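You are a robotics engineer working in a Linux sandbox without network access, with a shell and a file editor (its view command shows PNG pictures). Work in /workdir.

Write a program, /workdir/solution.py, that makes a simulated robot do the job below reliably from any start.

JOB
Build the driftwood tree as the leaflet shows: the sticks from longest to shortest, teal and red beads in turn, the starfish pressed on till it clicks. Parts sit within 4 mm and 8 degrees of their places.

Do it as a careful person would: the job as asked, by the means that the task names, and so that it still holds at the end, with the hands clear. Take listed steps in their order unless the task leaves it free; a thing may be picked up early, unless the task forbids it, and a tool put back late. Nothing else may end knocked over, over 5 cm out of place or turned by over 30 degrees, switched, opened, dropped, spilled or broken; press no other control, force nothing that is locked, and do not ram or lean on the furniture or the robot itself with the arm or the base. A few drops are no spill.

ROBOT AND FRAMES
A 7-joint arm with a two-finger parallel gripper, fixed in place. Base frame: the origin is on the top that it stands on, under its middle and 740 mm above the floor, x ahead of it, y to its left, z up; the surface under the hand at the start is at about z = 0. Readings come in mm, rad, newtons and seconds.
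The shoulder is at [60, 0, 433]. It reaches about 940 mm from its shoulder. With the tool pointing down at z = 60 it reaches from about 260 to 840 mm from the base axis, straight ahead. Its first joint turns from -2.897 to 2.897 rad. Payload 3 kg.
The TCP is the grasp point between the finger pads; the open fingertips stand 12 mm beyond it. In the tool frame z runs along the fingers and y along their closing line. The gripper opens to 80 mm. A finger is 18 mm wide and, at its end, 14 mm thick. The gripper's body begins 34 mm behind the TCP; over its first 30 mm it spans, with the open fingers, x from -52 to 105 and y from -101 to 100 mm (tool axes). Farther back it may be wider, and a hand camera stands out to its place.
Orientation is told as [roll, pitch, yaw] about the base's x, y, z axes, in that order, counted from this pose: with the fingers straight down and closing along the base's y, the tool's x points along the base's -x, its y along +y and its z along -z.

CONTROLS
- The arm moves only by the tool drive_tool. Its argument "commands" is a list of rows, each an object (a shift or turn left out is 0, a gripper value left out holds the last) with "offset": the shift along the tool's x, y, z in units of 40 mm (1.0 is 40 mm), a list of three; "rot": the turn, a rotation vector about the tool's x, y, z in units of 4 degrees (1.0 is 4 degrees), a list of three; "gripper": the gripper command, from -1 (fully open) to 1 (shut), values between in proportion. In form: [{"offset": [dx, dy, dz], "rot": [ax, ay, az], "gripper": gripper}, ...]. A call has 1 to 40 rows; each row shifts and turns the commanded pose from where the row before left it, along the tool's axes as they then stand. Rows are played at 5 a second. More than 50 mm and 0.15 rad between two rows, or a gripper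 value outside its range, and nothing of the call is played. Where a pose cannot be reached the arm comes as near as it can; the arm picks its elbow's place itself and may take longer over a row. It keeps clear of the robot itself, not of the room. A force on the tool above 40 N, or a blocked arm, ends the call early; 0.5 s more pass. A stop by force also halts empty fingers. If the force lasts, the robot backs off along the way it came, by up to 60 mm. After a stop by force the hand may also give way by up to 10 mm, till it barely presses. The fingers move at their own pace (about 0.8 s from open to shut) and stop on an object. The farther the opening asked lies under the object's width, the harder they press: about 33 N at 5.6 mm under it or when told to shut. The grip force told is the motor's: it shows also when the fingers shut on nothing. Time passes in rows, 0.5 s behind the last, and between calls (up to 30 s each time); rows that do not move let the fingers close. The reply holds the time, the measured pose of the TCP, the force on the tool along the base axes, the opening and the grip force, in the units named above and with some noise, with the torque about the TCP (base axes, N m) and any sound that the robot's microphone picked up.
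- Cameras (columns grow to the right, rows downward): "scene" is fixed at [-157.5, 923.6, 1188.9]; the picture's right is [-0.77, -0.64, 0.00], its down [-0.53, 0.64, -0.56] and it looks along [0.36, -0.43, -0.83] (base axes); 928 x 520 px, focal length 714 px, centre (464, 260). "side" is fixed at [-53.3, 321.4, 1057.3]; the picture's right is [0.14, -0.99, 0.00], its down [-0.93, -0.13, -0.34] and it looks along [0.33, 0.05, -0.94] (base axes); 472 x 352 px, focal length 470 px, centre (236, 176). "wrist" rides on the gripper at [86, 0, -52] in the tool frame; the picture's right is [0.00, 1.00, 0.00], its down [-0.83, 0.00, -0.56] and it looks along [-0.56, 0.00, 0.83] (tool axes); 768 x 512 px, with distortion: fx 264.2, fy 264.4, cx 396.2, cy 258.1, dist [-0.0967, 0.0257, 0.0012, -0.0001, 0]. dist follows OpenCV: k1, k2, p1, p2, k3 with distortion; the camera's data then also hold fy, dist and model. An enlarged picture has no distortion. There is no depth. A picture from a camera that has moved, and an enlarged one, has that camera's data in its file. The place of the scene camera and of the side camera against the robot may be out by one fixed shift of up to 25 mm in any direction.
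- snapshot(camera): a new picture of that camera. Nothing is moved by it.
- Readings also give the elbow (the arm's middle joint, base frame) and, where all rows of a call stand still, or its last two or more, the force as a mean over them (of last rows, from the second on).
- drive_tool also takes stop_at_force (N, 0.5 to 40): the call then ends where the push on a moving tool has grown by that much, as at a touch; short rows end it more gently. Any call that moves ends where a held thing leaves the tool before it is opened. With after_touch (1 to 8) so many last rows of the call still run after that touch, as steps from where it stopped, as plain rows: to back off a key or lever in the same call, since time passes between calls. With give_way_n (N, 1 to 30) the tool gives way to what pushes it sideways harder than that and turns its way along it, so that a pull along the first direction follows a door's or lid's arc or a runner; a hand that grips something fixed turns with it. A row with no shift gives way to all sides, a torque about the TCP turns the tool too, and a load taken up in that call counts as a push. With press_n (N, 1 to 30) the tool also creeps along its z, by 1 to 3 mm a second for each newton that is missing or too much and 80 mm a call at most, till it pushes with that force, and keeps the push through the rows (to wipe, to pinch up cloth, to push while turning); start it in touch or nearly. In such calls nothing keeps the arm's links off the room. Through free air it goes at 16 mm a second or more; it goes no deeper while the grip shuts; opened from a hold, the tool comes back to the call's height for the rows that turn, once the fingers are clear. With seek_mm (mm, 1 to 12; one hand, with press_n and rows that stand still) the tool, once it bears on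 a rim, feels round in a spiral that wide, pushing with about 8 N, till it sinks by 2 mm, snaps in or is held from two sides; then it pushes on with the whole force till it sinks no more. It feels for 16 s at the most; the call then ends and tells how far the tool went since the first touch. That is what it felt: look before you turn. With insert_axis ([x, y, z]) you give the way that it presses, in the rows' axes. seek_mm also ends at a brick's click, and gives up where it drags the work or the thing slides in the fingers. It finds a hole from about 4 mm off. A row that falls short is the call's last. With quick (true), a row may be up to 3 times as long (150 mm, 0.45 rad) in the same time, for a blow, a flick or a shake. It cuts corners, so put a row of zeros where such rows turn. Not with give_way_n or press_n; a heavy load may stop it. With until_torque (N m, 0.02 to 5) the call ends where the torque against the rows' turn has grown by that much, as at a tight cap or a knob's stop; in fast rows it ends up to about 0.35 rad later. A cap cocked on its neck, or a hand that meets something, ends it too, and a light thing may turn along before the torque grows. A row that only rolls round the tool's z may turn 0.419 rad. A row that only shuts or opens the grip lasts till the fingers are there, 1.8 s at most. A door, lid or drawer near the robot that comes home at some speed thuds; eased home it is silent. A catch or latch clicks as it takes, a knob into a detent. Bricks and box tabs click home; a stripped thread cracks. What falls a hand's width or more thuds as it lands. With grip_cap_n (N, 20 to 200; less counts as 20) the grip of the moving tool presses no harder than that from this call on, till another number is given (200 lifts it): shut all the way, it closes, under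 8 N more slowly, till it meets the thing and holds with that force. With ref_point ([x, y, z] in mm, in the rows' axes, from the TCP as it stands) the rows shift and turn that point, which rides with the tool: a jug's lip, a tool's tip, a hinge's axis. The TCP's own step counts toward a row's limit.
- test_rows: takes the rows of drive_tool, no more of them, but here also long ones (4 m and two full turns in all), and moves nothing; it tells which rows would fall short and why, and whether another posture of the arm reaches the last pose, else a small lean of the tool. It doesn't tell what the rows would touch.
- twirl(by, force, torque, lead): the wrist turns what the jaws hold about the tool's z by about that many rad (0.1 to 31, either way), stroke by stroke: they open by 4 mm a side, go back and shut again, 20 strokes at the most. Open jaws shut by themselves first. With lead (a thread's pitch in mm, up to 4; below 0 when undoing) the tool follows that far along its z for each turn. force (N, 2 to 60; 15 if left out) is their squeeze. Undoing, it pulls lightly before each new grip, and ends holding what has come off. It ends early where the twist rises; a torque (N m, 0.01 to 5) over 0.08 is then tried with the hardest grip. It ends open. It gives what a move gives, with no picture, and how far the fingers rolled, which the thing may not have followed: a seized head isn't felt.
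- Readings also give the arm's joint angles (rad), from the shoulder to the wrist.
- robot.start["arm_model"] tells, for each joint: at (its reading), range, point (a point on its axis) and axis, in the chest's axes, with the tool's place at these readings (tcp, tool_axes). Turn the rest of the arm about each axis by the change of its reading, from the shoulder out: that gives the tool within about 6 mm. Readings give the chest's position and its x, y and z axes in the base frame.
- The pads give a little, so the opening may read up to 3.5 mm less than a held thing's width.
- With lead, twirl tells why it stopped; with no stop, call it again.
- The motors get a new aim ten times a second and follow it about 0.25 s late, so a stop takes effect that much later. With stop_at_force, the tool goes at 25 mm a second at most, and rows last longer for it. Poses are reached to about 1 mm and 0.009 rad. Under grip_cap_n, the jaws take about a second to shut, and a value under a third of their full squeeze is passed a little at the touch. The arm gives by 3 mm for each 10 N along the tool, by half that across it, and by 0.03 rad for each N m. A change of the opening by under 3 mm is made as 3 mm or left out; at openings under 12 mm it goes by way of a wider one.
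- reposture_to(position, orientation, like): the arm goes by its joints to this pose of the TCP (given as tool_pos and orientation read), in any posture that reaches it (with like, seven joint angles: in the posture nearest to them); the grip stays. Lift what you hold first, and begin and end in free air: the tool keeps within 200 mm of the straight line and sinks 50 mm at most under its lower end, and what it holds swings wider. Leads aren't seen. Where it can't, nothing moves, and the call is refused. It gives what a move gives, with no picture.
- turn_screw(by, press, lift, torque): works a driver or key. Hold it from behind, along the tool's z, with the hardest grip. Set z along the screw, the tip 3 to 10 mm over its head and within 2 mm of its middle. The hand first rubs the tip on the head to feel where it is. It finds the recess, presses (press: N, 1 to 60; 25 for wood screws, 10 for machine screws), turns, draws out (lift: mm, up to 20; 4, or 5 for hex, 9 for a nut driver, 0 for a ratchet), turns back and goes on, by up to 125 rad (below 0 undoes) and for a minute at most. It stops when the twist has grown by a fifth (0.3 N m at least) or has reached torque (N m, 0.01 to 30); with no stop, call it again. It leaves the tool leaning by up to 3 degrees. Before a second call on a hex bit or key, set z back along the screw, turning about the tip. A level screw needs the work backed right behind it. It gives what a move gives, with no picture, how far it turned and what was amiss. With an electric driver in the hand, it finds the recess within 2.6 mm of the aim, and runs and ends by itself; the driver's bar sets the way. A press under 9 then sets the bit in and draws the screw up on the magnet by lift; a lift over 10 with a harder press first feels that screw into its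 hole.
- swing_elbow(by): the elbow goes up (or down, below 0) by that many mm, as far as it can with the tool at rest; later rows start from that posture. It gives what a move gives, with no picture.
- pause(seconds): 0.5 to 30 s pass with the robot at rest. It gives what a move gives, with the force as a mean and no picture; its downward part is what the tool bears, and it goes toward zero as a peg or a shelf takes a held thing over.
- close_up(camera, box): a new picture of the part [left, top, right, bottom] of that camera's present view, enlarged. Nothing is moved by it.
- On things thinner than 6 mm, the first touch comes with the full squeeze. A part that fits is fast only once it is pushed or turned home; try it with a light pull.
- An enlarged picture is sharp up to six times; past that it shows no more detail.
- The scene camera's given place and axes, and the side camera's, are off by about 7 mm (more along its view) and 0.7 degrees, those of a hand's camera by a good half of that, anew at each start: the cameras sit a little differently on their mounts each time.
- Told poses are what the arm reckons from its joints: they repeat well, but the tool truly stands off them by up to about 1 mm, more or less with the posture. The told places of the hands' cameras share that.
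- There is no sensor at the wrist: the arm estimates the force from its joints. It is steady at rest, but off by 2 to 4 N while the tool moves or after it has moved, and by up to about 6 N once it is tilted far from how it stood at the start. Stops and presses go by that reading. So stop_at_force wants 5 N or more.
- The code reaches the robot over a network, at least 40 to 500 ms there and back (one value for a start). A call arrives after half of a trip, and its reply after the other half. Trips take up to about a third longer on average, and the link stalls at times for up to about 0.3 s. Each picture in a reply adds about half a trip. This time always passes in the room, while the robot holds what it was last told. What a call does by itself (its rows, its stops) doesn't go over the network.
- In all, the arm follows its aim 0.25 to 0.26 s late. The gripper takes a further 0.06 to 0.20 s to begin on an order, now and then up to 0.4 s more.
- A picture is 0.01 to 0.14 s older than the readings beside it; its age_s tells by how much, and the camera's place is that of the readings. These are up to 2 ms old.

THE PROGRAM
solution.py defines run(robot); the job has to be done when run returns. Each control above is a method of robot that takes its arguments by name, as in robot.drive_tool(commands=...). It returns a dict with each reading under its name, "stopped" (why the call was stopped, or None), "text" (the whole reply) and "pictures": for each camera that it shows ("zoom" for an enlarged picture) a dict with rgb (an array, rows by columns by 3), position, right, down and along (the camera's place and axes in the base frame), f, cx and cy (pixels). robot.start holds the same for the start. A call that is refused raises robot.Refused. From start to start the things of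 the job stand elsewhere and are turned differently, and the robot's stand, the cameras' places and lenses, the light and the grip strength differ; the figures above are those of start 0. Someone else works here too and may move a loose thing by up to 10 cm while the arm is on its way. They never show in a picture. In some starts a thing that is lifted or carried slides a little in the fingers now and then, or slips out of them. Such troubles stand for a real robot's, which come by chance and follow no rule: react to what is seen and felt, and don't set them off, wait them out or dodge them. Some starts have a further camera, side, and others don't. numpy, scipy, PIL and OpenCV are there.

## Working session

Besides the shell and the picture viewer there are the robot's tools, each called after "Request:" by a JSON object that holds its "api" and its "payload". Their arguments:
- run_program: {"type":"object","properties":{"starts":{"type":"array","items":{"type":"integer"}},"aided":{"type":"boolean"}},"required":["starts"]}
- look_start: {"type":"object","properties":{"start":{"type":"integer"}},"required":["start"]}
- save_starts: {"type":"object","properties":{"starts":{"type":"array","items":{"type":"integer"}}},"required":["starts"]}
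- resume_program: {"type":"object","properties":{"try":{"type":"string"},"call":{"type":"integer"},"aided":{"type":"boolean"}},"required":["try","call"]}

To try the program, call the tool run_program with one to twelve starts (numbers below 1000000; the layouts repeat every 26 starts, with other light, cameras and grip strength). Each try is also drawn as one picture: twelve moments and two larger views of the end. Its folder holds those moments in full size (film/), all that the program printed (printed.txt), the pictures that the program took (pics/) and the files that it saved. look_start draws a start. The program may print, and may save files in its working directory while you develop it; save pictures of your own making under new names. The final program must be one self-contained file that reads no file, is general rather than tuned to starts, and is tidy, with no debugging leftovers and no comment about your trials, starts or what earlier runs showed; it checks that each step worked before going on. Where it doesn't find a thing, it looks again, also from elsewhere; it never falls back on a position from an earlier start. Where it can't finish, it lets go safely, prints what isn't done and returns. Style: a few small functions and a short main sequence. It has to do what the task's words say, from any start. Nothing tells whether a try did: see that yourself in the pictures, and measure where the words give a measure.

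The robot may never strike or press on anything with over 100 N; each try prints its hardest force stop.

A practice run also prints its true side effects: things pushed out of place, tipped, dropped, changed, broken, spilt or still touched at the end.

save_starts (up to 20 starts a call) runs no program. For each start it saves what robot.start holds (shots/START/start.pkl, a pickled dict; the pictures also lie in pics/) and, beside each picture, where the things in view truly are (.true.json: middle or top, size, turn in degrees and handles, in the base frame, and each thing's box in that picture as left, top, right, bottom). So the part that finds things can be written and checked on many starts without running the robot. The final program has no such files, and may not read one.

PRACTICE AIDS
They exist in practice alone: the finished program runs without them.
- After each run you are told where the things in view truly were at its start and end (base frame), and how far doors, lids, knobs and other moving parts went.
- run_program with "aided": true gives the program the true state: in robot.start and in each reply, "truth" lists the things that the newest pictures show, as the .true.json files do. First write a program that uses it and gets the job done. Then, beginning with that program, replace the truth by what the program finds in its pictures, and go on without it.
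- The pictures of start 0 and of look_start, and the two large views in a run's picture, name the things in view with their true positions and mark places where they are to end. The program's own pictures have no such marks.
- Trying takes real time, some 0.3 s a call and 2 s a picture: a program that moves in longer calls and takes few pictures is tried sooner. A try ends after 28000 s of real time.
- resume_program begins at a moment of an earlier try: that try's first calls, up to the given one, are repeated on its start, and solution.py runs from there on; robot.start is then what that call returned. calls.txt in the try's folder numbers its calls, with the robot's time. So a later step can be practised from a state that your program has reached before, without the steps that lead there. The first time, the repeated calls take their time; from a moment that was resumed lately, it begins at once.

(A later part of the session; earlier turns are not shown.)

View /workdir/view/a.png

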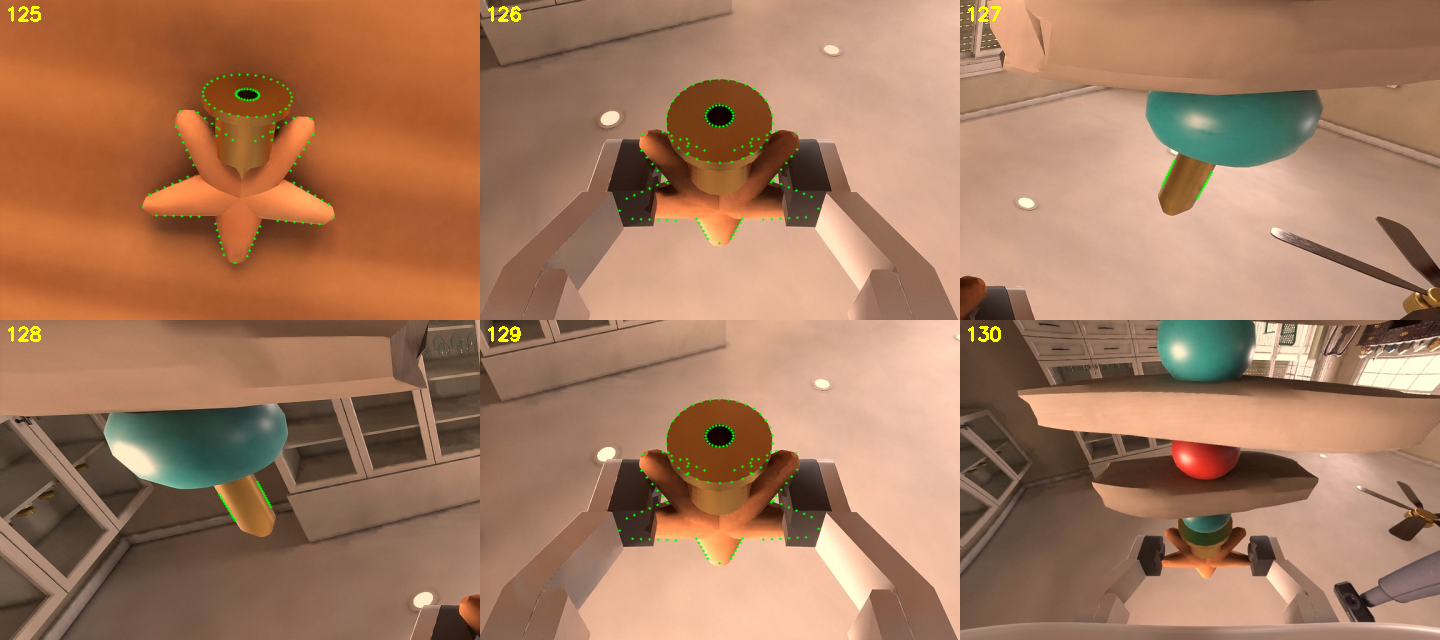

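```bash
cd /workdir && wc -l src/*.py && cat src/a_head.py src/b_view.py
```

```text
  121 src/a_head.py
   81 src/b_view.py
   90 src/c_parts.py
  126 src/d_fit.py
   62 src/debug.py
  152 src/e_table.py
  155 src/f_arm.py
  216 src/g_plan.py
  254 src/h_main.py
 1257 total
"""Builds the driftwood tree: trunk, sticks and beads in turn, starfish on top.

Lengths are in mm and angles in degrees, joint angles aside. A pose is a 4 x 4
matrix in the base frame. A part's own frame lies at the lower mouth of its hole,
with z along the hole and x along a stick or across the starfish's plane.
"""
from copy import copy
from dataclasses import dataclass, field, replace
from itertools import product

import cv2
import numpy as np
from numpy.linalg import inv
from scipy import ndimage
from scipy.optimize import least_squares
from scipy.spatial.transform import Rotation

# The kit in the leaflet's order: FAN maps the sticks' lengths to their angles from above.
FAN = {258: 2, 228: 23, 198: -18, 168: 13, 138: -20, 108: 15, 78: -3}
BEADS = ("teal", "red") * 3 + ("teal",)
STEPS = [("trunk", 0), *(step for length, bead in zip(FAN, BEADS) for step in (("stick", length), (bead, 0))),
         ("star", 0)]
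HEIGHT = {"stand": 35.0, "trunk": 28.0, "stick": 15.0, "teal": 13.2, "red": 13.2, "star": 68.0}
WIDTH = {"stand": 140.0, "trunk": 31.0, "stick": 28.0, "teal": 22.0, "red": 22.0, "star": 68.0}
TINT = {"stick": (-0.25, -0.28, 0.1), "trunk": (-0.14, -0.22, -0.11),
        "teal": (-0.83, -0.37, 0.02), "red": (0.48, -0.25, -0.03)}
HOLE_RADIUS, ROD_RADIUS, ROD_TOP = 4.0, 3.0, 275.0

X, Y, Z = np.eye(3)
DOWN = np.diag([-1.0, 1.0, -1.0])
SHOULDER = np.array([60.0, 0.0])


class Trouble(Exception):
    """A step did not work."""


# ---------------------------------------------------------------- geometry

def turn(axis, degrees):
    return Rotation.from_euler(axis, degrees, degrees=True).as_matrix()


def spin(vector):
    return Rotation.from_rotvec(vector, degrees=True).as_matrix()


def facing(yaw, tilt):
    """A tool orientation; a positive tilt raises the camera's side of the hand."""
    return turn("z", yaw) @ DOWN @ turn("y", tilt)


def frame(position, rotation=np.eye(3)):
    return np.vstack([np.column_stack([rotation, position]), [0, 0, 0, 1]])


def carry(pose, points):
    return points @ np.swapaxes(pose[..., :3, :3], -1, -2) + pose[..., None, :3, 3]


def heading(degrees):
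    return np.stack([np.cos(np.radians(degrees)), np.sin(np.radians(degrees))], -1)


def bearing(vector):
    return np.degrees(np.arctan2(vector[..., 1], vector[..., 0]))


def wrap(degrees, period=360):
    return (degrees + period / 2) % period - period / 2


def at_height(xy, z):
    xy, z = np.broadcast_arrays(xy, np.asarray(z)[..., None])
    return np.concatenate([xy, z[..., :1]], -1)


def norm(vectors):
    return np.linalg.norm(vectors, axis=-1)


def unit(vectors):
    return vectors / norm(vectors)[..., None]


def square(middle, half, step):
    """A grid of points around the middle."""
    ticks = np.arange(-half, half + step / 2, step)
    return middle + np.stack(np.meshgrid(ticks, ticks, indexing="ij"), -1)


def along(corners, step):
    """Points on the line through the corners, at most a step apart."""
    corners = np.array(corners, float)
    legs = [np.linspace(a, b, int(norm(b - a) / step) + 1, False) for a, b in zip(corners, corners[1:])]
    return np.concatenate(legs + [corners[-1:]])


@dataclass(eq=False)
class Part:
    """A thing of the kit; the starfish may also lie on its face, leaning on its flange."""
    kind: str
    xy: np.ndarray
    yaw: float = 0.0
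    length: float = 0.0
    lying: bool = False
    failures: int = 0

    def pose(self, z=0.0):
        return frame(at_height(self.xy, z + 12.8 * self.lying), turn("z", self.yaw) @ turn("y", 99 * self.lying))

    def bulk(self):
        """The room that it takes: two ends, a radius around the line between them, and a height."""
        ahead, across, radius = heading(self.yaw), heading(self.yaw + 90), WIDTH[self.kind] / 2
        if self.lying:
            return self.xy + np.outer([32, 33], ahead), radius + 1, 26
        if self.kind == "star":
            return self.xy + np.outer([-21, 21], across), 13, HEIGHT["star"]
        return self.xy + np.outer([-1, 1], ahead) * max(self.length / 2 - 11, 0), radius, HEIGHT[self.kind]


# ---------------------------------------------------------------- pictures

class View:
    """A wrist picture; mount is the camera's true pose against its told one."""
    LENS = frame([87, 0, -53], turn("y", -34.22) @ turn("z", 90))

    def __init__(self, picture, gap, mount):
        self.picture, self.gap = picture, gap
        self.told = frame(picture["position"], np.stack([picture[k] for k in ("right", "down", "along")], 1))
        self.tool = self.told @ inv(self.LENS)
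        self.axes, self.eye = (self.told @ mount)[:3, :3], (self.told @ mount)[:3, 3]
        self.rgb = picture["rgb"].astype(np.float32)

    def mounted(self, mount):
        return View(self.picture, self.gap, mount)

    def project(self, points):
        p, local = self.picture, (points - self.eye) @ self.axes
        x, y = np.clip(np.moveaxis(local[..., :2] / np.maximum(local[..., 2:], 1), -1, 0), -3, 3)
        k1, k2, p1, p2, k3 = p.get("dist", np.zeros(5))
        r = x * x + y * y
        x, y = x * k + 2 * p1 * x * y + p2 * (r + 2 * x * x), y * k + 2 * p2 * x * y + p1 * (r + 2 * y * y)
        return np.stack([x * p["f"] + p["cx"], y * p.get("fy", p["f"]) + p["cy"]], -1) - 0.5

    def colours(self, points):
        uv = self.project(points).astype(np.float32).reshape(-1, points.shape[-2], 2)
        return cv2.remap(self.rgb, uv, None, cv2.INTER_LINEAR, borderMode=cv2.BORDER_REPLICATE).reshape(points.shape)

    def logs(self, points):
        return np.log(self.colours(points) + 6)

    def sees(self, points):
        """Whether the points lie in the picture and are not hidden by the hand."""
        uv = self.project(points)
        seen = ((uv > 1) & (uv < np.array(self.rgb.shape[1::-1]) - 2)).all(-1)
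        eye, rays = self.LENS[:3, 3], (points - self.eye) @ self.tool[:3, :3]
        for face in (10, 0, -10):
            hit = eye + rays * ((face - eye[0]) / np.minimum(rays[..., :1], -1e-3))
            out, z = np.abs(hit[..., 1]) - self.gap / 2, hit[..., 2]
            seen &= (z > -31) & ~((z < 16) & (out > -4) & (out < 20 + 0.7 * np.maximum(-z, 0)))
        return seen

    def onto(self, points, z):
        """Where the rays through the points meet the height z."""
        rays = points - self.eye
        return (self.eye + rays * ((z - self.eye[2]) / rays[..., 2])[..., None])[..., :2]


def tint(colours):
    """Red against green, green against blue, and a little of the brightness."""
    return colours @ np.float32([[1, 0, 0.1], [-1, 1, 0.1], [0, -1, 0.1]])


class Plan:
    """A view laid flat on the table, with each spot's tint against that of the wood."""
    STEP, LEVEL = 1.5, 14.0

    def __init__(self, view):
        reach = 1.25 * view.eye[2] + 60
        self.view, self.xy = view, square(view.eye[:2], reach, self.STEP)
        points = at_height(self.xy, self.LEVEL)
        self.seen = view.sees(points) & (norm(self.xy - view.eye[:2]) < reach)
        logs = view.logs(points)
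        self.light, tints = logs.mean(-1), cv2.GaussianBlur(tint(logs), (0, 0), 0.7)
        warmth = tints[..., :2].sum(-1)
        wood = np.median(tints[self.seen & (warmth > np.percentile(warmth[self.seen], 92) - 0.25)], 0)
        near = np.float32(self.seen & (norm((tints - wood)[..., :2]) < 0.2))[..., None]
        spread = cv2.blur(np.dstack([(tints - wood) * near, near]), (61, 61))
        self.tint = tints - wood - spread[..., :3] / (spread[..., 3:] + 0.02)
        self.wood = self.seen & (norm(self.tint[..., :2]) < 0.19)

    def at(self, layer, xy):
        index = np.clip(np.rint((xy - self.xy[0, 0]) / self.STEP).astype(int), 0, len(self.xy) - 1)
        return layer[index[..., 0], index[..., 1]]

    def behind(self, layer, points):
        """The layer's values where points in space appear."""
        return self.at(layer, self.view.onto(points, self.LEVEL))
```

```bash
cd /workdir && cat src/c_parts.py src/d_fit.py
```

```text
# ---------------------------------------------------------------- finding the parts

def hollowness(light, step):
    """By how much each spot of a grid is darker than all of a ring around it."""
    ring = np.rint(heading(np.arange(0, 360, 30)) * 6.8 / step).astype(int)
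    return np.min([np.roll(light, shift, (0, 1)) for shift in ring], 0) - light


def dark_spots(plan):
    """The middles of all spots that are dark like a hole."""
    depth = hollowness(cv2.GaussianBlur(plan.light, (0, 0), 0.8), plan.STEP)
    peaks = (depth == ndimage.maximum_filter(depth, 9)) & (depth > 0.4) & plan.seen
    for xy in plan.xy[peaks & (cv2.blur(np.float32(plan.wood), (41, 41)) > 0.2)]:
        patch = square(xy, 6, plan.STEP)
        weight = np.maximum(plan.at(depth, patch) - 0.4 * plan.at(depth, xy), 0)
        yield np.tensordot(weight, patch) / weight.sum()


def greyish(plan, xy):
    return (norm(plan.at(plan.tint, xy)[..., :2] - TINT["stick"][:2]) < 0.19) & plan.at(plan.seen, xy)


def stick_at(plan, xy):
    """Direction and length of the stick that has its hole here, or None."""
    yaws, out = np.arange(0, 360, 2), np.arange(9, 150, 1.5)
    ahead, across = heading(yaws)[:, None, None], heading(yaws + 90)[:, None, None]
    strips = xy + ahead * out[:, None, None] + across * np.array([-5, 0, 5])[:, None]
    share = ndimage.uniform_filter1d(greyish(plan, strips).mean(-1), 5, axis=1)
    run = np.cumprod(share > 0.3, 1)
    both = (run * share).sum(1).reshape(2, -1)
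    best = np.argmax(ndimage.gaussian_filter1d(both.min(0) + 0.3 * both.max(0), 1.5, mode="wrap"))
    ends = out[0] + 1.5 * run.sum(1)[[best, best + 90]]
    sides = xy + ahead[best] * np.linspace(-1, 1, 15)[:, None, None] * ends.min() + across[best] * [[-22], [22]]
    if ends.min() < 30 or plan.at(plan.wood, sides).mean() < 0.5:
        return None
    body = square(0, ends.min() - 6, plan.STEP).reshape(-1, 2)
    body = body[np.abs(body @ heading(yaws[best] + 90)) < 19]
    body = body[greyish(plan, xy + body)]
    beyond = xy + heading(yaws[[best, best + 90]]) * (ends + np.array([[7], [10], [13]]))[..., None]
    ends = ends[plan.at(plan.wood, beyond).all(0)]
    length = 2 * ends.mean() - 4 if len(ends) and np.ptp(ends) < 12 else 0
    return (bearing(np.linalg.eigh(np.cov(body.T))[1][:, 1]), length) if length < 280 else None


def parts_in(plan):
    """The trunk, beads and sticks that a picture shows; a length of 0 is not known."""
    ring, found = heading(np.arange(0, 360, 20)), []
    for xy in dark_spots(plan):
        tints = plan.at(plan.tint, xy + 7 * ring)
        misfit = {kind: np.median(norm(tints - TINT[kind])) / norm(np.array(TINT[kind])) for kind in TINT}
        kind = min(misfit, key=misfit.get)
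        if misfit[kind] > 0.5:
            continue
        if kind == "stick":
            shape = stick_at(plan, xy)
        else:
            shape = (0, 0) if plan.at(plan.wood, xy + (WIDTH[kind] / 2 + 10) * ring).mean() > 0.5 else None
        if shape:
            found.append(Part(kind, plan.view.onto(at_height(xy, plan.LEVEL), HEIGHT[kind]), *shape))
    return found


def stand_in(plan):
    """The stone as a pale disc with wood around it, or None."""
    grey = np.float32(plan.seen & (norm(plan.tint - TINT["stick"]) < 0.2))[::2, ::2]
    size = (plan.view.eye[2] - plan.LEVEL) / (plan.view.eye[2] - HEIGHT["stand"])
    radius = norm(square(0, 105 * size, 2 * plan.STEP)) / size
    disc, rim, ring = (np.float32(mask / mask.sum()) for mask in
                       (radius < 66, (radius > 70) & (radius < 76), (radius > 85) & (radius < 100)))
    wood = cv2.filter2D(np.float32(plan.wood[::2, ::2]), -1, ring)
    score = (cv2.filter2D(grey, -1, disc) - 0.3 * cv2.filter2D(grey, -1, rim)) * (wood > 0.45)
    xy = plan.xy[::2, ::2].reshape(-1, 2)[score.argmax()]
    near = score.max() > 0.7 and norm(xy - plan.view.eye[:2]) < 0.8 * plan.view.eye[2]
    return Part("stand", plan.view.onto(at_height(xy, plan.LEVEL), HEIGHT["stand"])) if near else None


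def relief(left, right):
    """Points above the table, from two views that lie side by side."""
    base, focal = right.eye - left.eye, 240
    ahead = left.axes[:, 2] - base * (left.axes[:, 2] @ base) / (base @ base)
    axes = np.stack([base, np.cross(ahead, base), ahead])
    v, u = np.mgrid[-270:270, -480:420] / focal
    rays = np.dstack([u, v, np.ones_like(u)]) @ unit(axes)
    images = [np.uint8(np.clip(view.logs(view.eye + 100 * rays) * 70 - 140, 0, 255)) for view in (left, right)]
    matcher = cv2.StereoSGBM_create(0, 80, 5, 600, 4800, 1, 63, 15, 120, 1, cv2.STEREO_SGBM_MODE_HH)
    shift = matcher.compute(*images) / 16
    points = left.eye + rays * (focal * norm(base) / np.maximum(shift, 1))[..., None]
    return points[(points[..., 2] > 45) & (points[..., 2] < 330) & left.sees(points) & right.sees(points)]


# ---------------------------------------------------------------- outlines, as rows of point and direction

def circle(radius, z=0.0, count=48):
    angles = np.linspace(0, 360, count, False)
    return np.stack([at_height(radius * heading(angles), z), at_height(heading(angles + 90), 0)], 1)


def flanks(eye, spine, wide, thick):
    """The two visible edges of a limb whose sections have these half axes."""
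    side = unit(np.cross(spine[-1] - spine[0], spine - eye))
    a, b = (wide * side).sum(1, keepdims=True), (thick * side).sum(1, keepdims=True)
    reach = (wide * a + thick * b) / np.hypot(a, b)
    return np.concatenate([np.stack([edge, unit(np.gradient(edge, axis=0))], 1)
                           for edge in (spine + reach, (spine - reach)[::-1])])


def star_outline(eye):
    out, edges = np.linspace(16, 30, 6)[:, None], [circle(13, 0 if eye[2] < 0 else 1, 32)]
    for arm in at_height(heading(np.arange(0, 360, 72)), 0)[:, ::-1]:
        across = np.cross(X, arm)
        edges += [flanks(eye, 34 * Z + out * arm, (11.6 - 0.25 * out) * across, (7.3 - 0.16 * out) * X),
                  [(34 * Z + 33.5 * arm, unit(np.cross(arm, eye - 34 * Z)))]]
    edges.append(flanks(eye, np.outer([9, 12, 15], Z), 8.5 * X, 8.5 * Y))
    return np.concatenate(edges + [circle(3.4, 0, 24)] * bool(eye[2] < -20))


def seen_outline(shape, pose, view):
    """Points of a shape at this pose, and the way across its edge as the view shows it."""
    outline = shape(carry(inv(pose), view.eye)[0])
    points, directions = carry(pose, outline[:, 0]), outline[:, 1] @ pose[:3, :3].T
    return points, unit(np.cross(directions, points - view.eye)), directions


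def edge_marks(view, shape, pose, reach):
    """The strongest edge within reach of each point of the outline, with a weight."""
    points, across, directions = seen_outline(shape, pose, view)
    steps = np.linspace(-reach - 1, reach + 1, 81)
    probes = points[:, None] + across[:, None] * steps[:, None]
    colours = np.mean([view.colours(probes + s * directions[:, None]) for s in np.linspace(-0.4, 0.4, 5)], 0)
    colours /= colours.mean((1, 2), keepdims=True) + 10
    slopes = norm(ndimage.gaussian_filter1d(colours, 2.5, axis=1, order=1)) * np.exp(-0.5 * (steps / reach) ** 2)
    weight = np.minimum(slopes.max(1) / 0.02, 1) * view.sees(points)
    return probes[np.arange(len(points)), slopes.argmax(1)], across, weight


def fit(views, shape, pose, slack, reaches):
    """Shifts and turns a shape onto the pictures' edges; also tells what share of it lies on one.

    slack is how far it may be off, along and about the base's axes.
    """
    def moved(change):
        shift, twist = np.split(change * slack, 2)
        return frame(pose[:3, 3] + shift, spin(twist) @ pose[:3, :3])

    def misses(change):
        return np.concatenate([((seen_outline(shape, moved(change), view)[0] - places) * across).sum(1)
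                               for view, (places, across, _) in zip(views, marks)])

    change = np.zeros(6)
    for reach in reaches:
        marks = [edge_marks(view, shape, moved(change), reach) for view in views]
        weight = np.concatenate([mark[2] for mark in marks])
        change = least_squares(lambda c: np.r_[misses(c) * weight * 4 / reach, 0.5 * c], change, loss="cauchy").x
    return moved(change), np.mean((np.abs(misses(change)) < reaches[-1] / 3) * weight)


def hole_fit(view, pose, height, radius, slack):
    """The pose of a part by the upper mouth of its hole, looked for near this pose; or None."""
    grid = square(0, 22, 0.3)
    logs = cv2.GaussianBlur(view.logs(carry(pose, at_height(grid, height))), (0, 0), 1)
    inner, outer = (np.array([np.roll(logs, shift, (0, 1)) for shift in np.rint(r * heading(np.arange(0, 360, 15)) / 0.3).astype(int)])
                    for r in (radius - 0.9, radius + 0.9))
    apart, uneven = (np.minimum(norm(ring - outer.mean(0)), 0.5).mean(0) for ring in (inner, outer))
    score = (apart - uneven) * (norm(grid) < 16)
    pose = pose @ frame(at_height(grid.reshape(-1, 2)[score.argmax()], height))
    pose, share = fit([view], lambda eye: circle(radius), pose, slack, (1.2, 0.8, 0.5))
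    return pose @ frame(-height * Z) if score.max() > 0.1 and share > 0.6 else None


def rod_fit(views, xy, lowest):
    """Where the rod stands, by its flanks above the lowest height in views from two sides; or None."""
    def shape(eye):
        return flanks(eye, np.outer(np.linspace(lowest - ROD_TOP, -4.5, 12), Z), ROD_RADIUS * X, ROD_RADIUS * Y)

    shifts, score = at_height(square(0, 16, 0.5).reshape(-1, 2), 0), 1
    for view in views:
        points, across, _ = seen_outline(shape, frame(at_height(xy, ROD_TOP)), view)
        inner, outer = (view.logs(points + side * across + shifts[:, None]) for side in (-0.5, 0.5))
        contrast = np.minimum(norm((inner - outer).reshape(len(shifts), 2, 4, 3, 3).mean(3)), 0.5).mean(2).min(1)
        score = score * contrast * np.clip(0.1 + (tint(inner - outer) @ (-1, 1, 0)).mean(1), 0.02, 0.3)
    pose = frame(at_height(xy, ROD_TOP) + shifts[np.argmax(score)])
    pose, share = fit(views, shape, pose, np.array([2, 2, 0, 0, 0, 0]), (0.8, 0.5))
    return pose[:2, 3] if share > 0.4 else None


def star_match(plan, star, shifts):
    """How well the starfish, moved by each of the shifts, explains a picture: pale pink arms, brass socket."""
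    pose, shifts = star.pose(), at_height(shifts, 0)[:, None]
    points, across = (rows[32:97] for rows in seen_outline(star_outline, pose, plan.view)[:2])
    inner, outer = (plan.behind(plan.tint, points + side * across + shifts) for side in (-2, 2.5))
    warm = (norm(inner[..., :2] - (0, -0.06)) < 0.2) & (norm(outer[..., :2]) < 0.25)
    edges = np.clip((inner - outer) @ (1, -1, 2) / 0.2, -0.5, 1) * warm
    brass = plan.behind(plan.tint, carry(pose, np.outer([2, 6, 10], Z)) + shifts) @ (-1, 1, 0)
    return edges.mean(1) + 0.15 * np.clip(brass.max(1) / 0.25, 0, 1)


def star_in(plans, middle, half):
    """The starfish, looked for at the brassiest spots of an area, or None."""
    grid, found = square(middle, half, 3), []
    seen, wood, brass = (sum(plan.behind(layer(plan), at_height(grid, 8)) * 1.0 for plan in plans) for layer in (
        lambda p: p.seen, lambda p: p.wood, lambda p: p.seen * np.clip(p.tint @ (-1, 1, 0) - 0.1, 0, 0.3)))
    brass = cv2.GaussianBlur(brass / (seen + 1), (0, 0), 1.5) * (cv2.blur(wood / (seen + 0.1), (31, 31)) > 0.45)
    brass *= (norm(grid - SHOULDER) < 880) & (grid[..., 0] > -250)
    brass *= brass == ndimage.maximum_filter(brass, 11)
    shifts = square(0, 10, 2).reshape(-1, 2)
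    for spot in grid.reshape(-1, 2)[np.argsort(-brass.ravel())[:14]]:
        near = sorted((p for p in plans if p.at(p.seen, spot)), key=lambda p: norm(p.view.eye[:2] - spot))[:5]
        for yaw, lying in product(range(0, 360, 10), (True, False)):
            if near and (lying or yaw < 180):
                star = Part("star", spot - 8 * lying * heading(yaw), yaw, lying=lying)
                scores = sum(star_match(plan, star, shifts) for plan in near) / (len(near) + 0.1)
                found.append((scores.max(), replace(star, xy=star.xy + shifts[scores.argmax()])))
    score, star = max(found, key=lambda pair: pair[0], default=(0, None))
    return star if score > 0.4 else None
```

```bash
cd /workdir && cat src/e_table.py src/f_arm.py
```

```text
# ---------------------------------------------------------------- what is on the table

def true_mount(plans):
    """The camera mount with which all views agree on where the holes are."""
    sightings = [(plan.view, part) for plan in plans for part in parts_in(plan)]
    heights = np.array([HEIGHT[part.kind] for _, part in sightings])
    rays = np.array([(at_height(part.xy, HEIGHT[part.kind]) - view.eye) @ view.axes for view, part in sightings])
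    told, kinds = np.array([view.told for view, _ in sightings]), np.array([part.kind for _, part in sightings])

    def places(error):
        cameras = told @ frame(error[:3], spin(error[3:]))
        eyes, ways = cameras[:, :3, 3], np.einsum("nij,nj->ni", cameras[:, :3, :3], rays)
        return eyes + ways * ((heights - eyes[:, 2]) / ways[:, 2])[:, None]

    error = np.zeros(6)
    for limit in (25, 6):
        a, b = np.nonzero(np.triu((norm(places(error)[:, None] - places(error)) < limit) & (kinds[:, None] == kinds), 1))
        error = least_squares(lambda e: np.r_[np.diff(places(e)[[a, b], :2], axis=0).ravel(), e * np.repeat([0.2, 2], 3)],
                              error, loss="soft_l1").x
    return frame(error[:3], spin(error[3:]))


def agreed(sightings, within):
    """One part for each spot that was sighted, those sighted most often first."""
    groups = []
    while sightings:
        group = max(([b for b in sightings if b.kind == a.kind and norm(b.xy - a.xy) < within] for a in sightings), key=len)
        sightings = [part for part in sightings if part not in group]
        groups.append(group)
    return [Part(group[0].kind, np.median([part.xy for part in group], 0),
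                 bearing(sum(heading(2 * part.yaw) for part in group)) / 2,
                 np.median([part.length for part in group if part.length] or 0)) for group in groups]


def grown(heights, cells):
    return cv2.dilate(heights, cv2.getStructuringElement(cv2.MORPH_ELLIPSE, (2 * cells + 1,) * 2))


class Table:
    """The loose parts, the tree so far, and the heights of everything else."""
    CELL, MARGINS, OFF_TABLE = 2.0, (1, 3, 6), 0.1
    GRID = np.stack(np.meshgrid(np.arange(-400, 1020, CELL), np.arange(-1020, 1020, CELL), indexing="ij"), -1)
    PLATE = (np.abs(GRID - (-31, 50)) < (181, 182)).all(-1)

    def __init__(self):
        self.parts, self.tree, self.stand, self.clutter, self.direction = [], [], None, None, 0.0

    def cells(self, xy):
        index = np.clip(np.rint((xy - self.GRID[0, 0]) / self.CELL).astype(int), 0, np.array(self.PLATE.shape) - 1)
        return index[..., 0], index[..., 1]

    def drawn(self, bulks):
        heights = np.zeros(self.PLATE.shape, np.float32)
        for ends, radius, height in sorted(bulks, key=lambda bulk: bulk[2]):
            a, b = np.stack(self.cells(ends)[::-1], 1).tolist()
            cv2.line(heights, a, b, float(height), round(2 * radius / self.CELL))
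        return heights

    def tops(self):
        """The heights of the stone and of each part on the rod."""
        return np.cumsum([HEIGHT["stand"]] + [HEIGHT[part.kind] for part in self.tree])

    def next_part(self, kind, length):
        """The loose part to use for a step: the one nearest to the tree, unless it gave trouble."""
        fitting = [part for part in self.parts if (part.kind, part.length) == (kind, length)]
        return min(fitting, key=lambda part: norm(part.xy - self.stand.xy) + 1000 * part.failures, default=None)

    def stack(self, part, yaw):
        self.parts = [other for other in self.parts if other is not part]
        self.tree = [*self.tree, replace(part, yaw=yaw, lying=False)]

    def loose_in(self, plan):
        """The parts that a picture shows away from the tree."""
        rod = plan.view.onto(at_height(self.stand.xy, np.arange(35, ROD_TOP, 5)), plan.LEVEL)
        return [part for part in parts_in(plan) if norm(rod - part.xy).min() > 25]

    def take_stock(self, plans, points):
        """Finds the stand and the parts that are still to go on; tells whether all are there."""
        stands = agreed([stand for stand in map(stand_in, plans) if stand], 15)
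        if not stands:
            return False
        self.stand, self.parts = stands[0], []
        found = agreed([part for plan in plans for part in self.loose_in(plan)], 10)
        found += filter(None, [star_in(plans, SHOULDER, 880)])
        for kind, length in STEPS[len(self.tree):]:
            fitting = [part for part in found if part.kind == kind and abs(part.length - length) < 15]
            if fitting:
                found.remove(fitting[0])
                self.parts.append(replace(fitting[0], length=length))
        self.map_clutter(plans, points)
        return len(self.parts) + len(self.tree) == len(STEPS)

    def map_clutter(self, plans, points):
        """Whatever is neither bare wood nor of the kit is in the way, as high as its relief."""
        bare = np.any([plan.behind(plan.wood, at_height(self.GRID, 8)) for plan in plans], 0)
        heights = np.float32(np.select([bare, ndimage.binary_fill_holes(bare)], [0, 40], self.OFF_TABLE))
        kit = [self.stand, *self.parts, *(replace(part, xy=self.stand.xy) for part in self.tree)]
        kit = grown(self.drawn([part.bulk() for part in kit]) + self.PLATE, 11) > 0
        points = points[sum(plan.behind(plan.wood | plan.seen & kit[self.cells(plan.xy)], points) for plan in plans) < 2]
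        np.maximum.at(heights, self.cells(points[:, :2]), points[:, 2])
        heights[kit] = 0
        heights = cv2.morphologyEx(cv2.medianBlur(heights, 3), cv2.MORPH_CLOSE, np.ones((5, 5)))
        labels, count = ndimage.label(heights > 60)
        for label in np.nonzero(ndimage.sum_labels(heights > 140, labels, range(count + 1)) > 500)[0]:
            self.add_board(heights, points[labels[self.cells(points[:, :2])] == label][::5])
        self.clutter = grown(heights, 2)

    def add_board(self, heights, points):
        """Puts a smooth ramp in place of the points, if they lie on a leaning leaflet."""
        xy1, z = at_height(points[:, :2], 1), points[:, 2]
        plane = least_squares(lambda c: xy1 @ c - z, np.linalg.lstsq(xy1, z, None)[0], loss="cauchy", f_scale=5)
        if np.median(np.abs(plane.fun)) < 12 and 1 < norm(plane.x[:2]) < 3:
            across, top = heading(bearing(plane.x) + 90), np.percentile(z[np.abs(plane.fun) < 12], 99) + 12
            ramp, wide = at_height(self.GRID, 1) @ plane.x, self.GRID @ across
            left, right = np.percentile(points[np.abs(plane.fun) < 12, :2] @ across, (0.2, 99.8)) + (-3, 3)
            board = (wide > left) & (wide < right) & (ramp > -50) & (ramp < top + 10)
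            heights[board] = np.clip(ramp[board], 0, top)

    def refresh(self, plan):
        """Takes over what a new picture shows, also of parts that were moved."""
        seen = self.loose_in(plan)
        missed = [old for old in self.parts if all(norm(old.xy - new.xy) > 8 for new in seen)]
        for new in seen:
            same = [old for old in self.parts if old.kind == new.kind and norm(old.xy - new.xy) <= 8]
            moved = [old for old in missed if old.kind == new.kind and abs(old.length - new.length) < 15]
            old = min(same or moved, key=lambda part: norm(part.xy - new.xy), default=None)
            if old and norm(old.xy - new.xy) < 140 and (new.length or not old.length):
                old.xy, old.yaw = new.xy, new.yaw
                missed = [part for part in missed if part is not old]
        stand = stand_in(plan)
        if stand and 15 < norm(stand.xy - self.stand.xy) < 140:
            self.stand = stand

    def crowding(self, held, threading=False):
        """A function that rates sets of points: 0 well clear, 1 near something, 2 very near, 3 touching."""
        axis = np.array([self.stand.xy] * 2)
        rod = [(axis, 6, ROD_TOP)] * (not threading)
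        ground = self.drawn([part.bulk() for part in self.parts + [self.stand] if part is not held] + rod)
        ground = np.maximum(ground, self.clutter)
        ground[norm(self.GRID) < 105] = 500
        above = self.drawn([(*replace(part, xy=self.stand.xy).bulk()[:2], top - 12 * threading)
                            for part, top in zip(self.tree, self.tops()[1:])])
        above[self.PLATE] = np.maximum(above[self.PLATE], 112)
        maps = [[grown(heights + (heights > 0) * np.float32(cells + 1), cells) for heights in (ground, above)]
                for cells in self.MARGINS]

        def rate(points):
            cells, z = self.cells(points[..., :2]), points[..., 2] + 0.5
            return sum(((z < low[cells]) | ((z > 53) & (z < high[cells]))).any(-1) * 1 for low, high in maps)
        return rate


# ---------------------------------------------------------------- the arm

class Chain:
    """The arm's kinematics, for many postures at once."""

    def __init__(self, start):
        model, chest = start["arm_model"], np.array(start["chest position"])
        self.at, (self.low, self.high) = np.array(model["at"]), np.array(model["range"]).T
        self.points, self.axes = model["point"] + chest, unit(np.array(model["axis"]))
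        self.tool = frame(model["tcp"] + chest, Rotation.from_matrix(np.transpose(model["tool_axes"])).as_matrix())

    def forward(self, joints):
        """The tool's poses, and a point and the direction of each joint's axis."""
        pose, points, axes = np.tile(np.eye(4), (len(joints), 1, 1)), [], []
        for point, axis, angles in zip(self.points, self.axes, (joints - self.at).T):
            points.append(pose[:, :3] @ np.append(point, 1))
            axes.append(pose[:, :3, :3] @ axis)
            pose[:, :3, :3] = pose[:, :3, :3] @ Rotation.from_rotvec(np.outer(angles, axis)).as_matrix()
            pose[:, :3, 3] = points[-1] - pose[:, :3, :3] @ point
        return pose @ self.tool, np.stack(points, 1), np.stack(axes, 1)

    def inverse(self, poses, joints=None):
        """Joint angles for the poses, with the elbow up and the joints off their limits; and which are reached."""
        if joints is None:
            azimuth, _, yaw = np.radians(polar(poses).T[:3])
            joints = np.outer(azimuth, np.eye(7)[0]) - np.outer(yaw, np.eye(7)[6]) + (0, 0.3, 0, 2, 0, 0.8, 0)
        for round_ in range(30):
            now, points, axes = self.forward(joints)
            twist = Rotation.from_matrix(poses[:, :3, :3] @ now[:, :3, :3].swapaxes(1, 2)).as_rotvec()
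            error = np.hstack([(poses - now)[:, :3, 3] / 300, twist])[..., None]
            effect = np.concatenate([np.cross(axes, now[:, None, :3, 3] - points) / 300, axes], 2)
            undo = effect @ inv(effect.swapaxes(1, 2) @ effect + 1e-3 * np.eye(6))
            pull = np.clip(joints, self.low + 0.4, self.high - 0.4) - joints * (1, 1, 1.3, 1, 1, 1, 1)
            pull = pull[..., None] * 0.3 * (round_ < 24)
            step = (pull + undo @ (error - effect.swapaxes(1, 2) @ pull))[..., 0]
            step /= np.maximum(1, np.abs(step).max(1, keepdims=True) / 0.4)
            joints = np.clip(joints + step, self.low + 0.06, self.high - 0.06)
        return joints, norm(error[..., 0]) < 3e-3

    def bulk(self, joints):
        """Points on the undersides of balls that cover the wrist and the forearm."""
        tool, points, axes = self.forward(joints)
        balls = [(tool[:, :3, 3] - back * tool[:, :3, 2], 50) for back in (180, 238)]
        balls += [(points[:, 5] - back * axes[:, 4] + side * axes[:, 5], radius) for back, side, radius in (
            (0, -3, 54), (0, 38, 54), (0, 79, 54), (65, 80, 38), (115, 75, 38), (165, 55, 46), (210, 0, 62), (290, 0, 62))]
        share = np.linspace(0, 1, 110)
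        bowl = at_height(np.sqrt(share)[:, None] * heading(137.5 * np.arange(110)), -np.sqrt(1 - share))
        return np.concatenate([middle[:, None] + radius * bowl for middle, radius in balls], 1)


def polar(poses):
    """Azimuth and distance from the shoulder, yaw against the azimuth, tilt and height."""
    out = poses[..., :2, 3] - SHOULDER
    yaw = wrap(bearing(poses[..., :2, 1]) - bearing(out) - 135) + 45
    tilt = np.degrees(np.arctan2(poses[..., 2, 0], -poses[..., 2, 2]))
    return np.stack([bearing(out), norm(out), yaw, tilt, poses[..., 2, 3]], -1)


def posed(azimuth, distance, yaw, tilt, z):
    return frame(at_height(SHOULDER + distance * heading(azimuth), z), facing(azimuth + yaw, tilt))


def raised(pose, z=None):
    """The pose at another height; by default high enough to pass over everything."""
    z = 365 + max(0, -100 * pose[2, 0] - 10) if z is None else z
    return frame(at_height(pose[:2, 3], z), pose[:3, :3])


class Arm:
    """Moves the hand and takes its pictures."""

    def __init__(self, robot):
        self.robot, self.chain, self.mount = robot, Chain(robot.start), np.eye(4)
        self.load, self.way_out = None, []
        self.lens = View(robot.start["pictures"]["wrist"], 80, self.mount)
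        self.note(robot.start)

    def note(self, reply):
        self.pose = frame(reply["tool_pos"], Rotation.from_euler("xyz", reply["orientation"]).as_matrix() @ DOWN)
        self.joints, self.gap, self.reply = np.array(reply["joint angles"]), reply["finger_gap"], reply

    def rows(self, poses, step, angle):
        rows = []
        for last, pose in zip([self.pose, *poses], poses):
            change = inv(last) @ pose
            shift, twist = change[:3, 3], Rotation.from_matrix(change[:3, :3]).as_rotvec(degrees=True)
            count = int(max(norm(shift) / step, norm(twist) / angle)) + 1
            rows += [{"offset": list(spin(-twist * k / count) @ shift / count / 40), "rot": list(twist / count / 4)}
                     for k in range(count)]
        return rows

    def reaches(self, *poses):
        return "would fall short" not in self.robot.test_rows(commands=self.rows(poses, 2000, 90))["text"]

    def move(self, *poses, step=35, **options):
        """Goes through the poses in straight lines; tells whether nothing stopped it."""
        rows = self.rows(poses, step, 7)
        for first in range(0, len(rows), 40):
            self.note(self.robot.drive_tool(commands=rows[first:first + 40], **options))
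            if self.reply["stopped"]:
                return False
        return True

    def go(self, *poses, **options):
        if not self.move(*poses, **options):
            raise Trouble(f"the arm was stopped: {self.reply['stopped']}")

    def settle(self, pose):
        """Goes to the pose as exactly as the arm can tell."""
        for _ in range(4):
            self.go(pose)
            if norm((pose - self.pose)[:3, 3]) < 0.35:
                return

    def withdraw(self):
        """Goes up to the travelling height, by the way that it came down."""
        way = [pose for pose in self.way_out if pose[2, 3] > self.pose[2, 3]]
        if way or self.pose[2, 3] < raised(self.pose)[2, 3] - 10:
            self.go(*way or [raised(self.pose)], step=25)
        self.way_out = []

    def travel(self, pose, joints=None):
        """Swings about the shoulder, high over the table, and arrives in the wanted posture."""
        self.withdraw()
        scale = np.array([10, 1, 5, 5, 1])
        corners = along([polar(self.pose) * scale, polar(pose) * scale], 34)[1:-1] / scale
        self.go(*(posed(*corner) for corner in corners), pose)
        joints = self.chain.inverse(pose[None])[0][0] if joints is None else joints
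        if np.abs(joints - self.joints).max() > 0.3 or norm((pose - self.pose)[:3, 3]) > 5:
            angles = Rotation.from_matrix(pose[:3, :3] @ DOWN).as_euler("xyz")
            try:
                self.note(self.robot.reposture_to(position=list(pose[:3, 3]), orientation=list(angles), like=list(joints)))
            except self.robot.Refused:
                pass

    def grip(self, gap):
        self.note(self.robot.drive_tool(commands=[{"gripper": float(1 - min(gap, 80) / 40)}]))

    def release(self):
        self.grip(self.load[1].opening)
        self.load = None

    def view(self):
        return View(self.robot.snapshot(camera="wrist")["pictures"]["wrist"], self.gap, self.mount)

    def close_view(self, point, radius):
        """An enlarged view of everything within the radius of a point."""
        point = carry(self.lens.tool @ inv(self.pose), point)[0]
        half = np.clip(self.lens.picture["f"] * radius / ((point - self.lens.eye) @ self.lens.axes[:, 2]), 45, 250)
        size, half = np.array(self.lens.rgb.shape[1::-1]), half * np.array([1.5, 1])
        middle = np.clip(self.lens.project(point), half, size - half)
        box = [int(side) for side in (*(middle - half), *(middle + half))]
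        return View(self.robot.close_up(camera="wrist", box=box)["pictures"]["zoom"], self.gap, self.mount)
```

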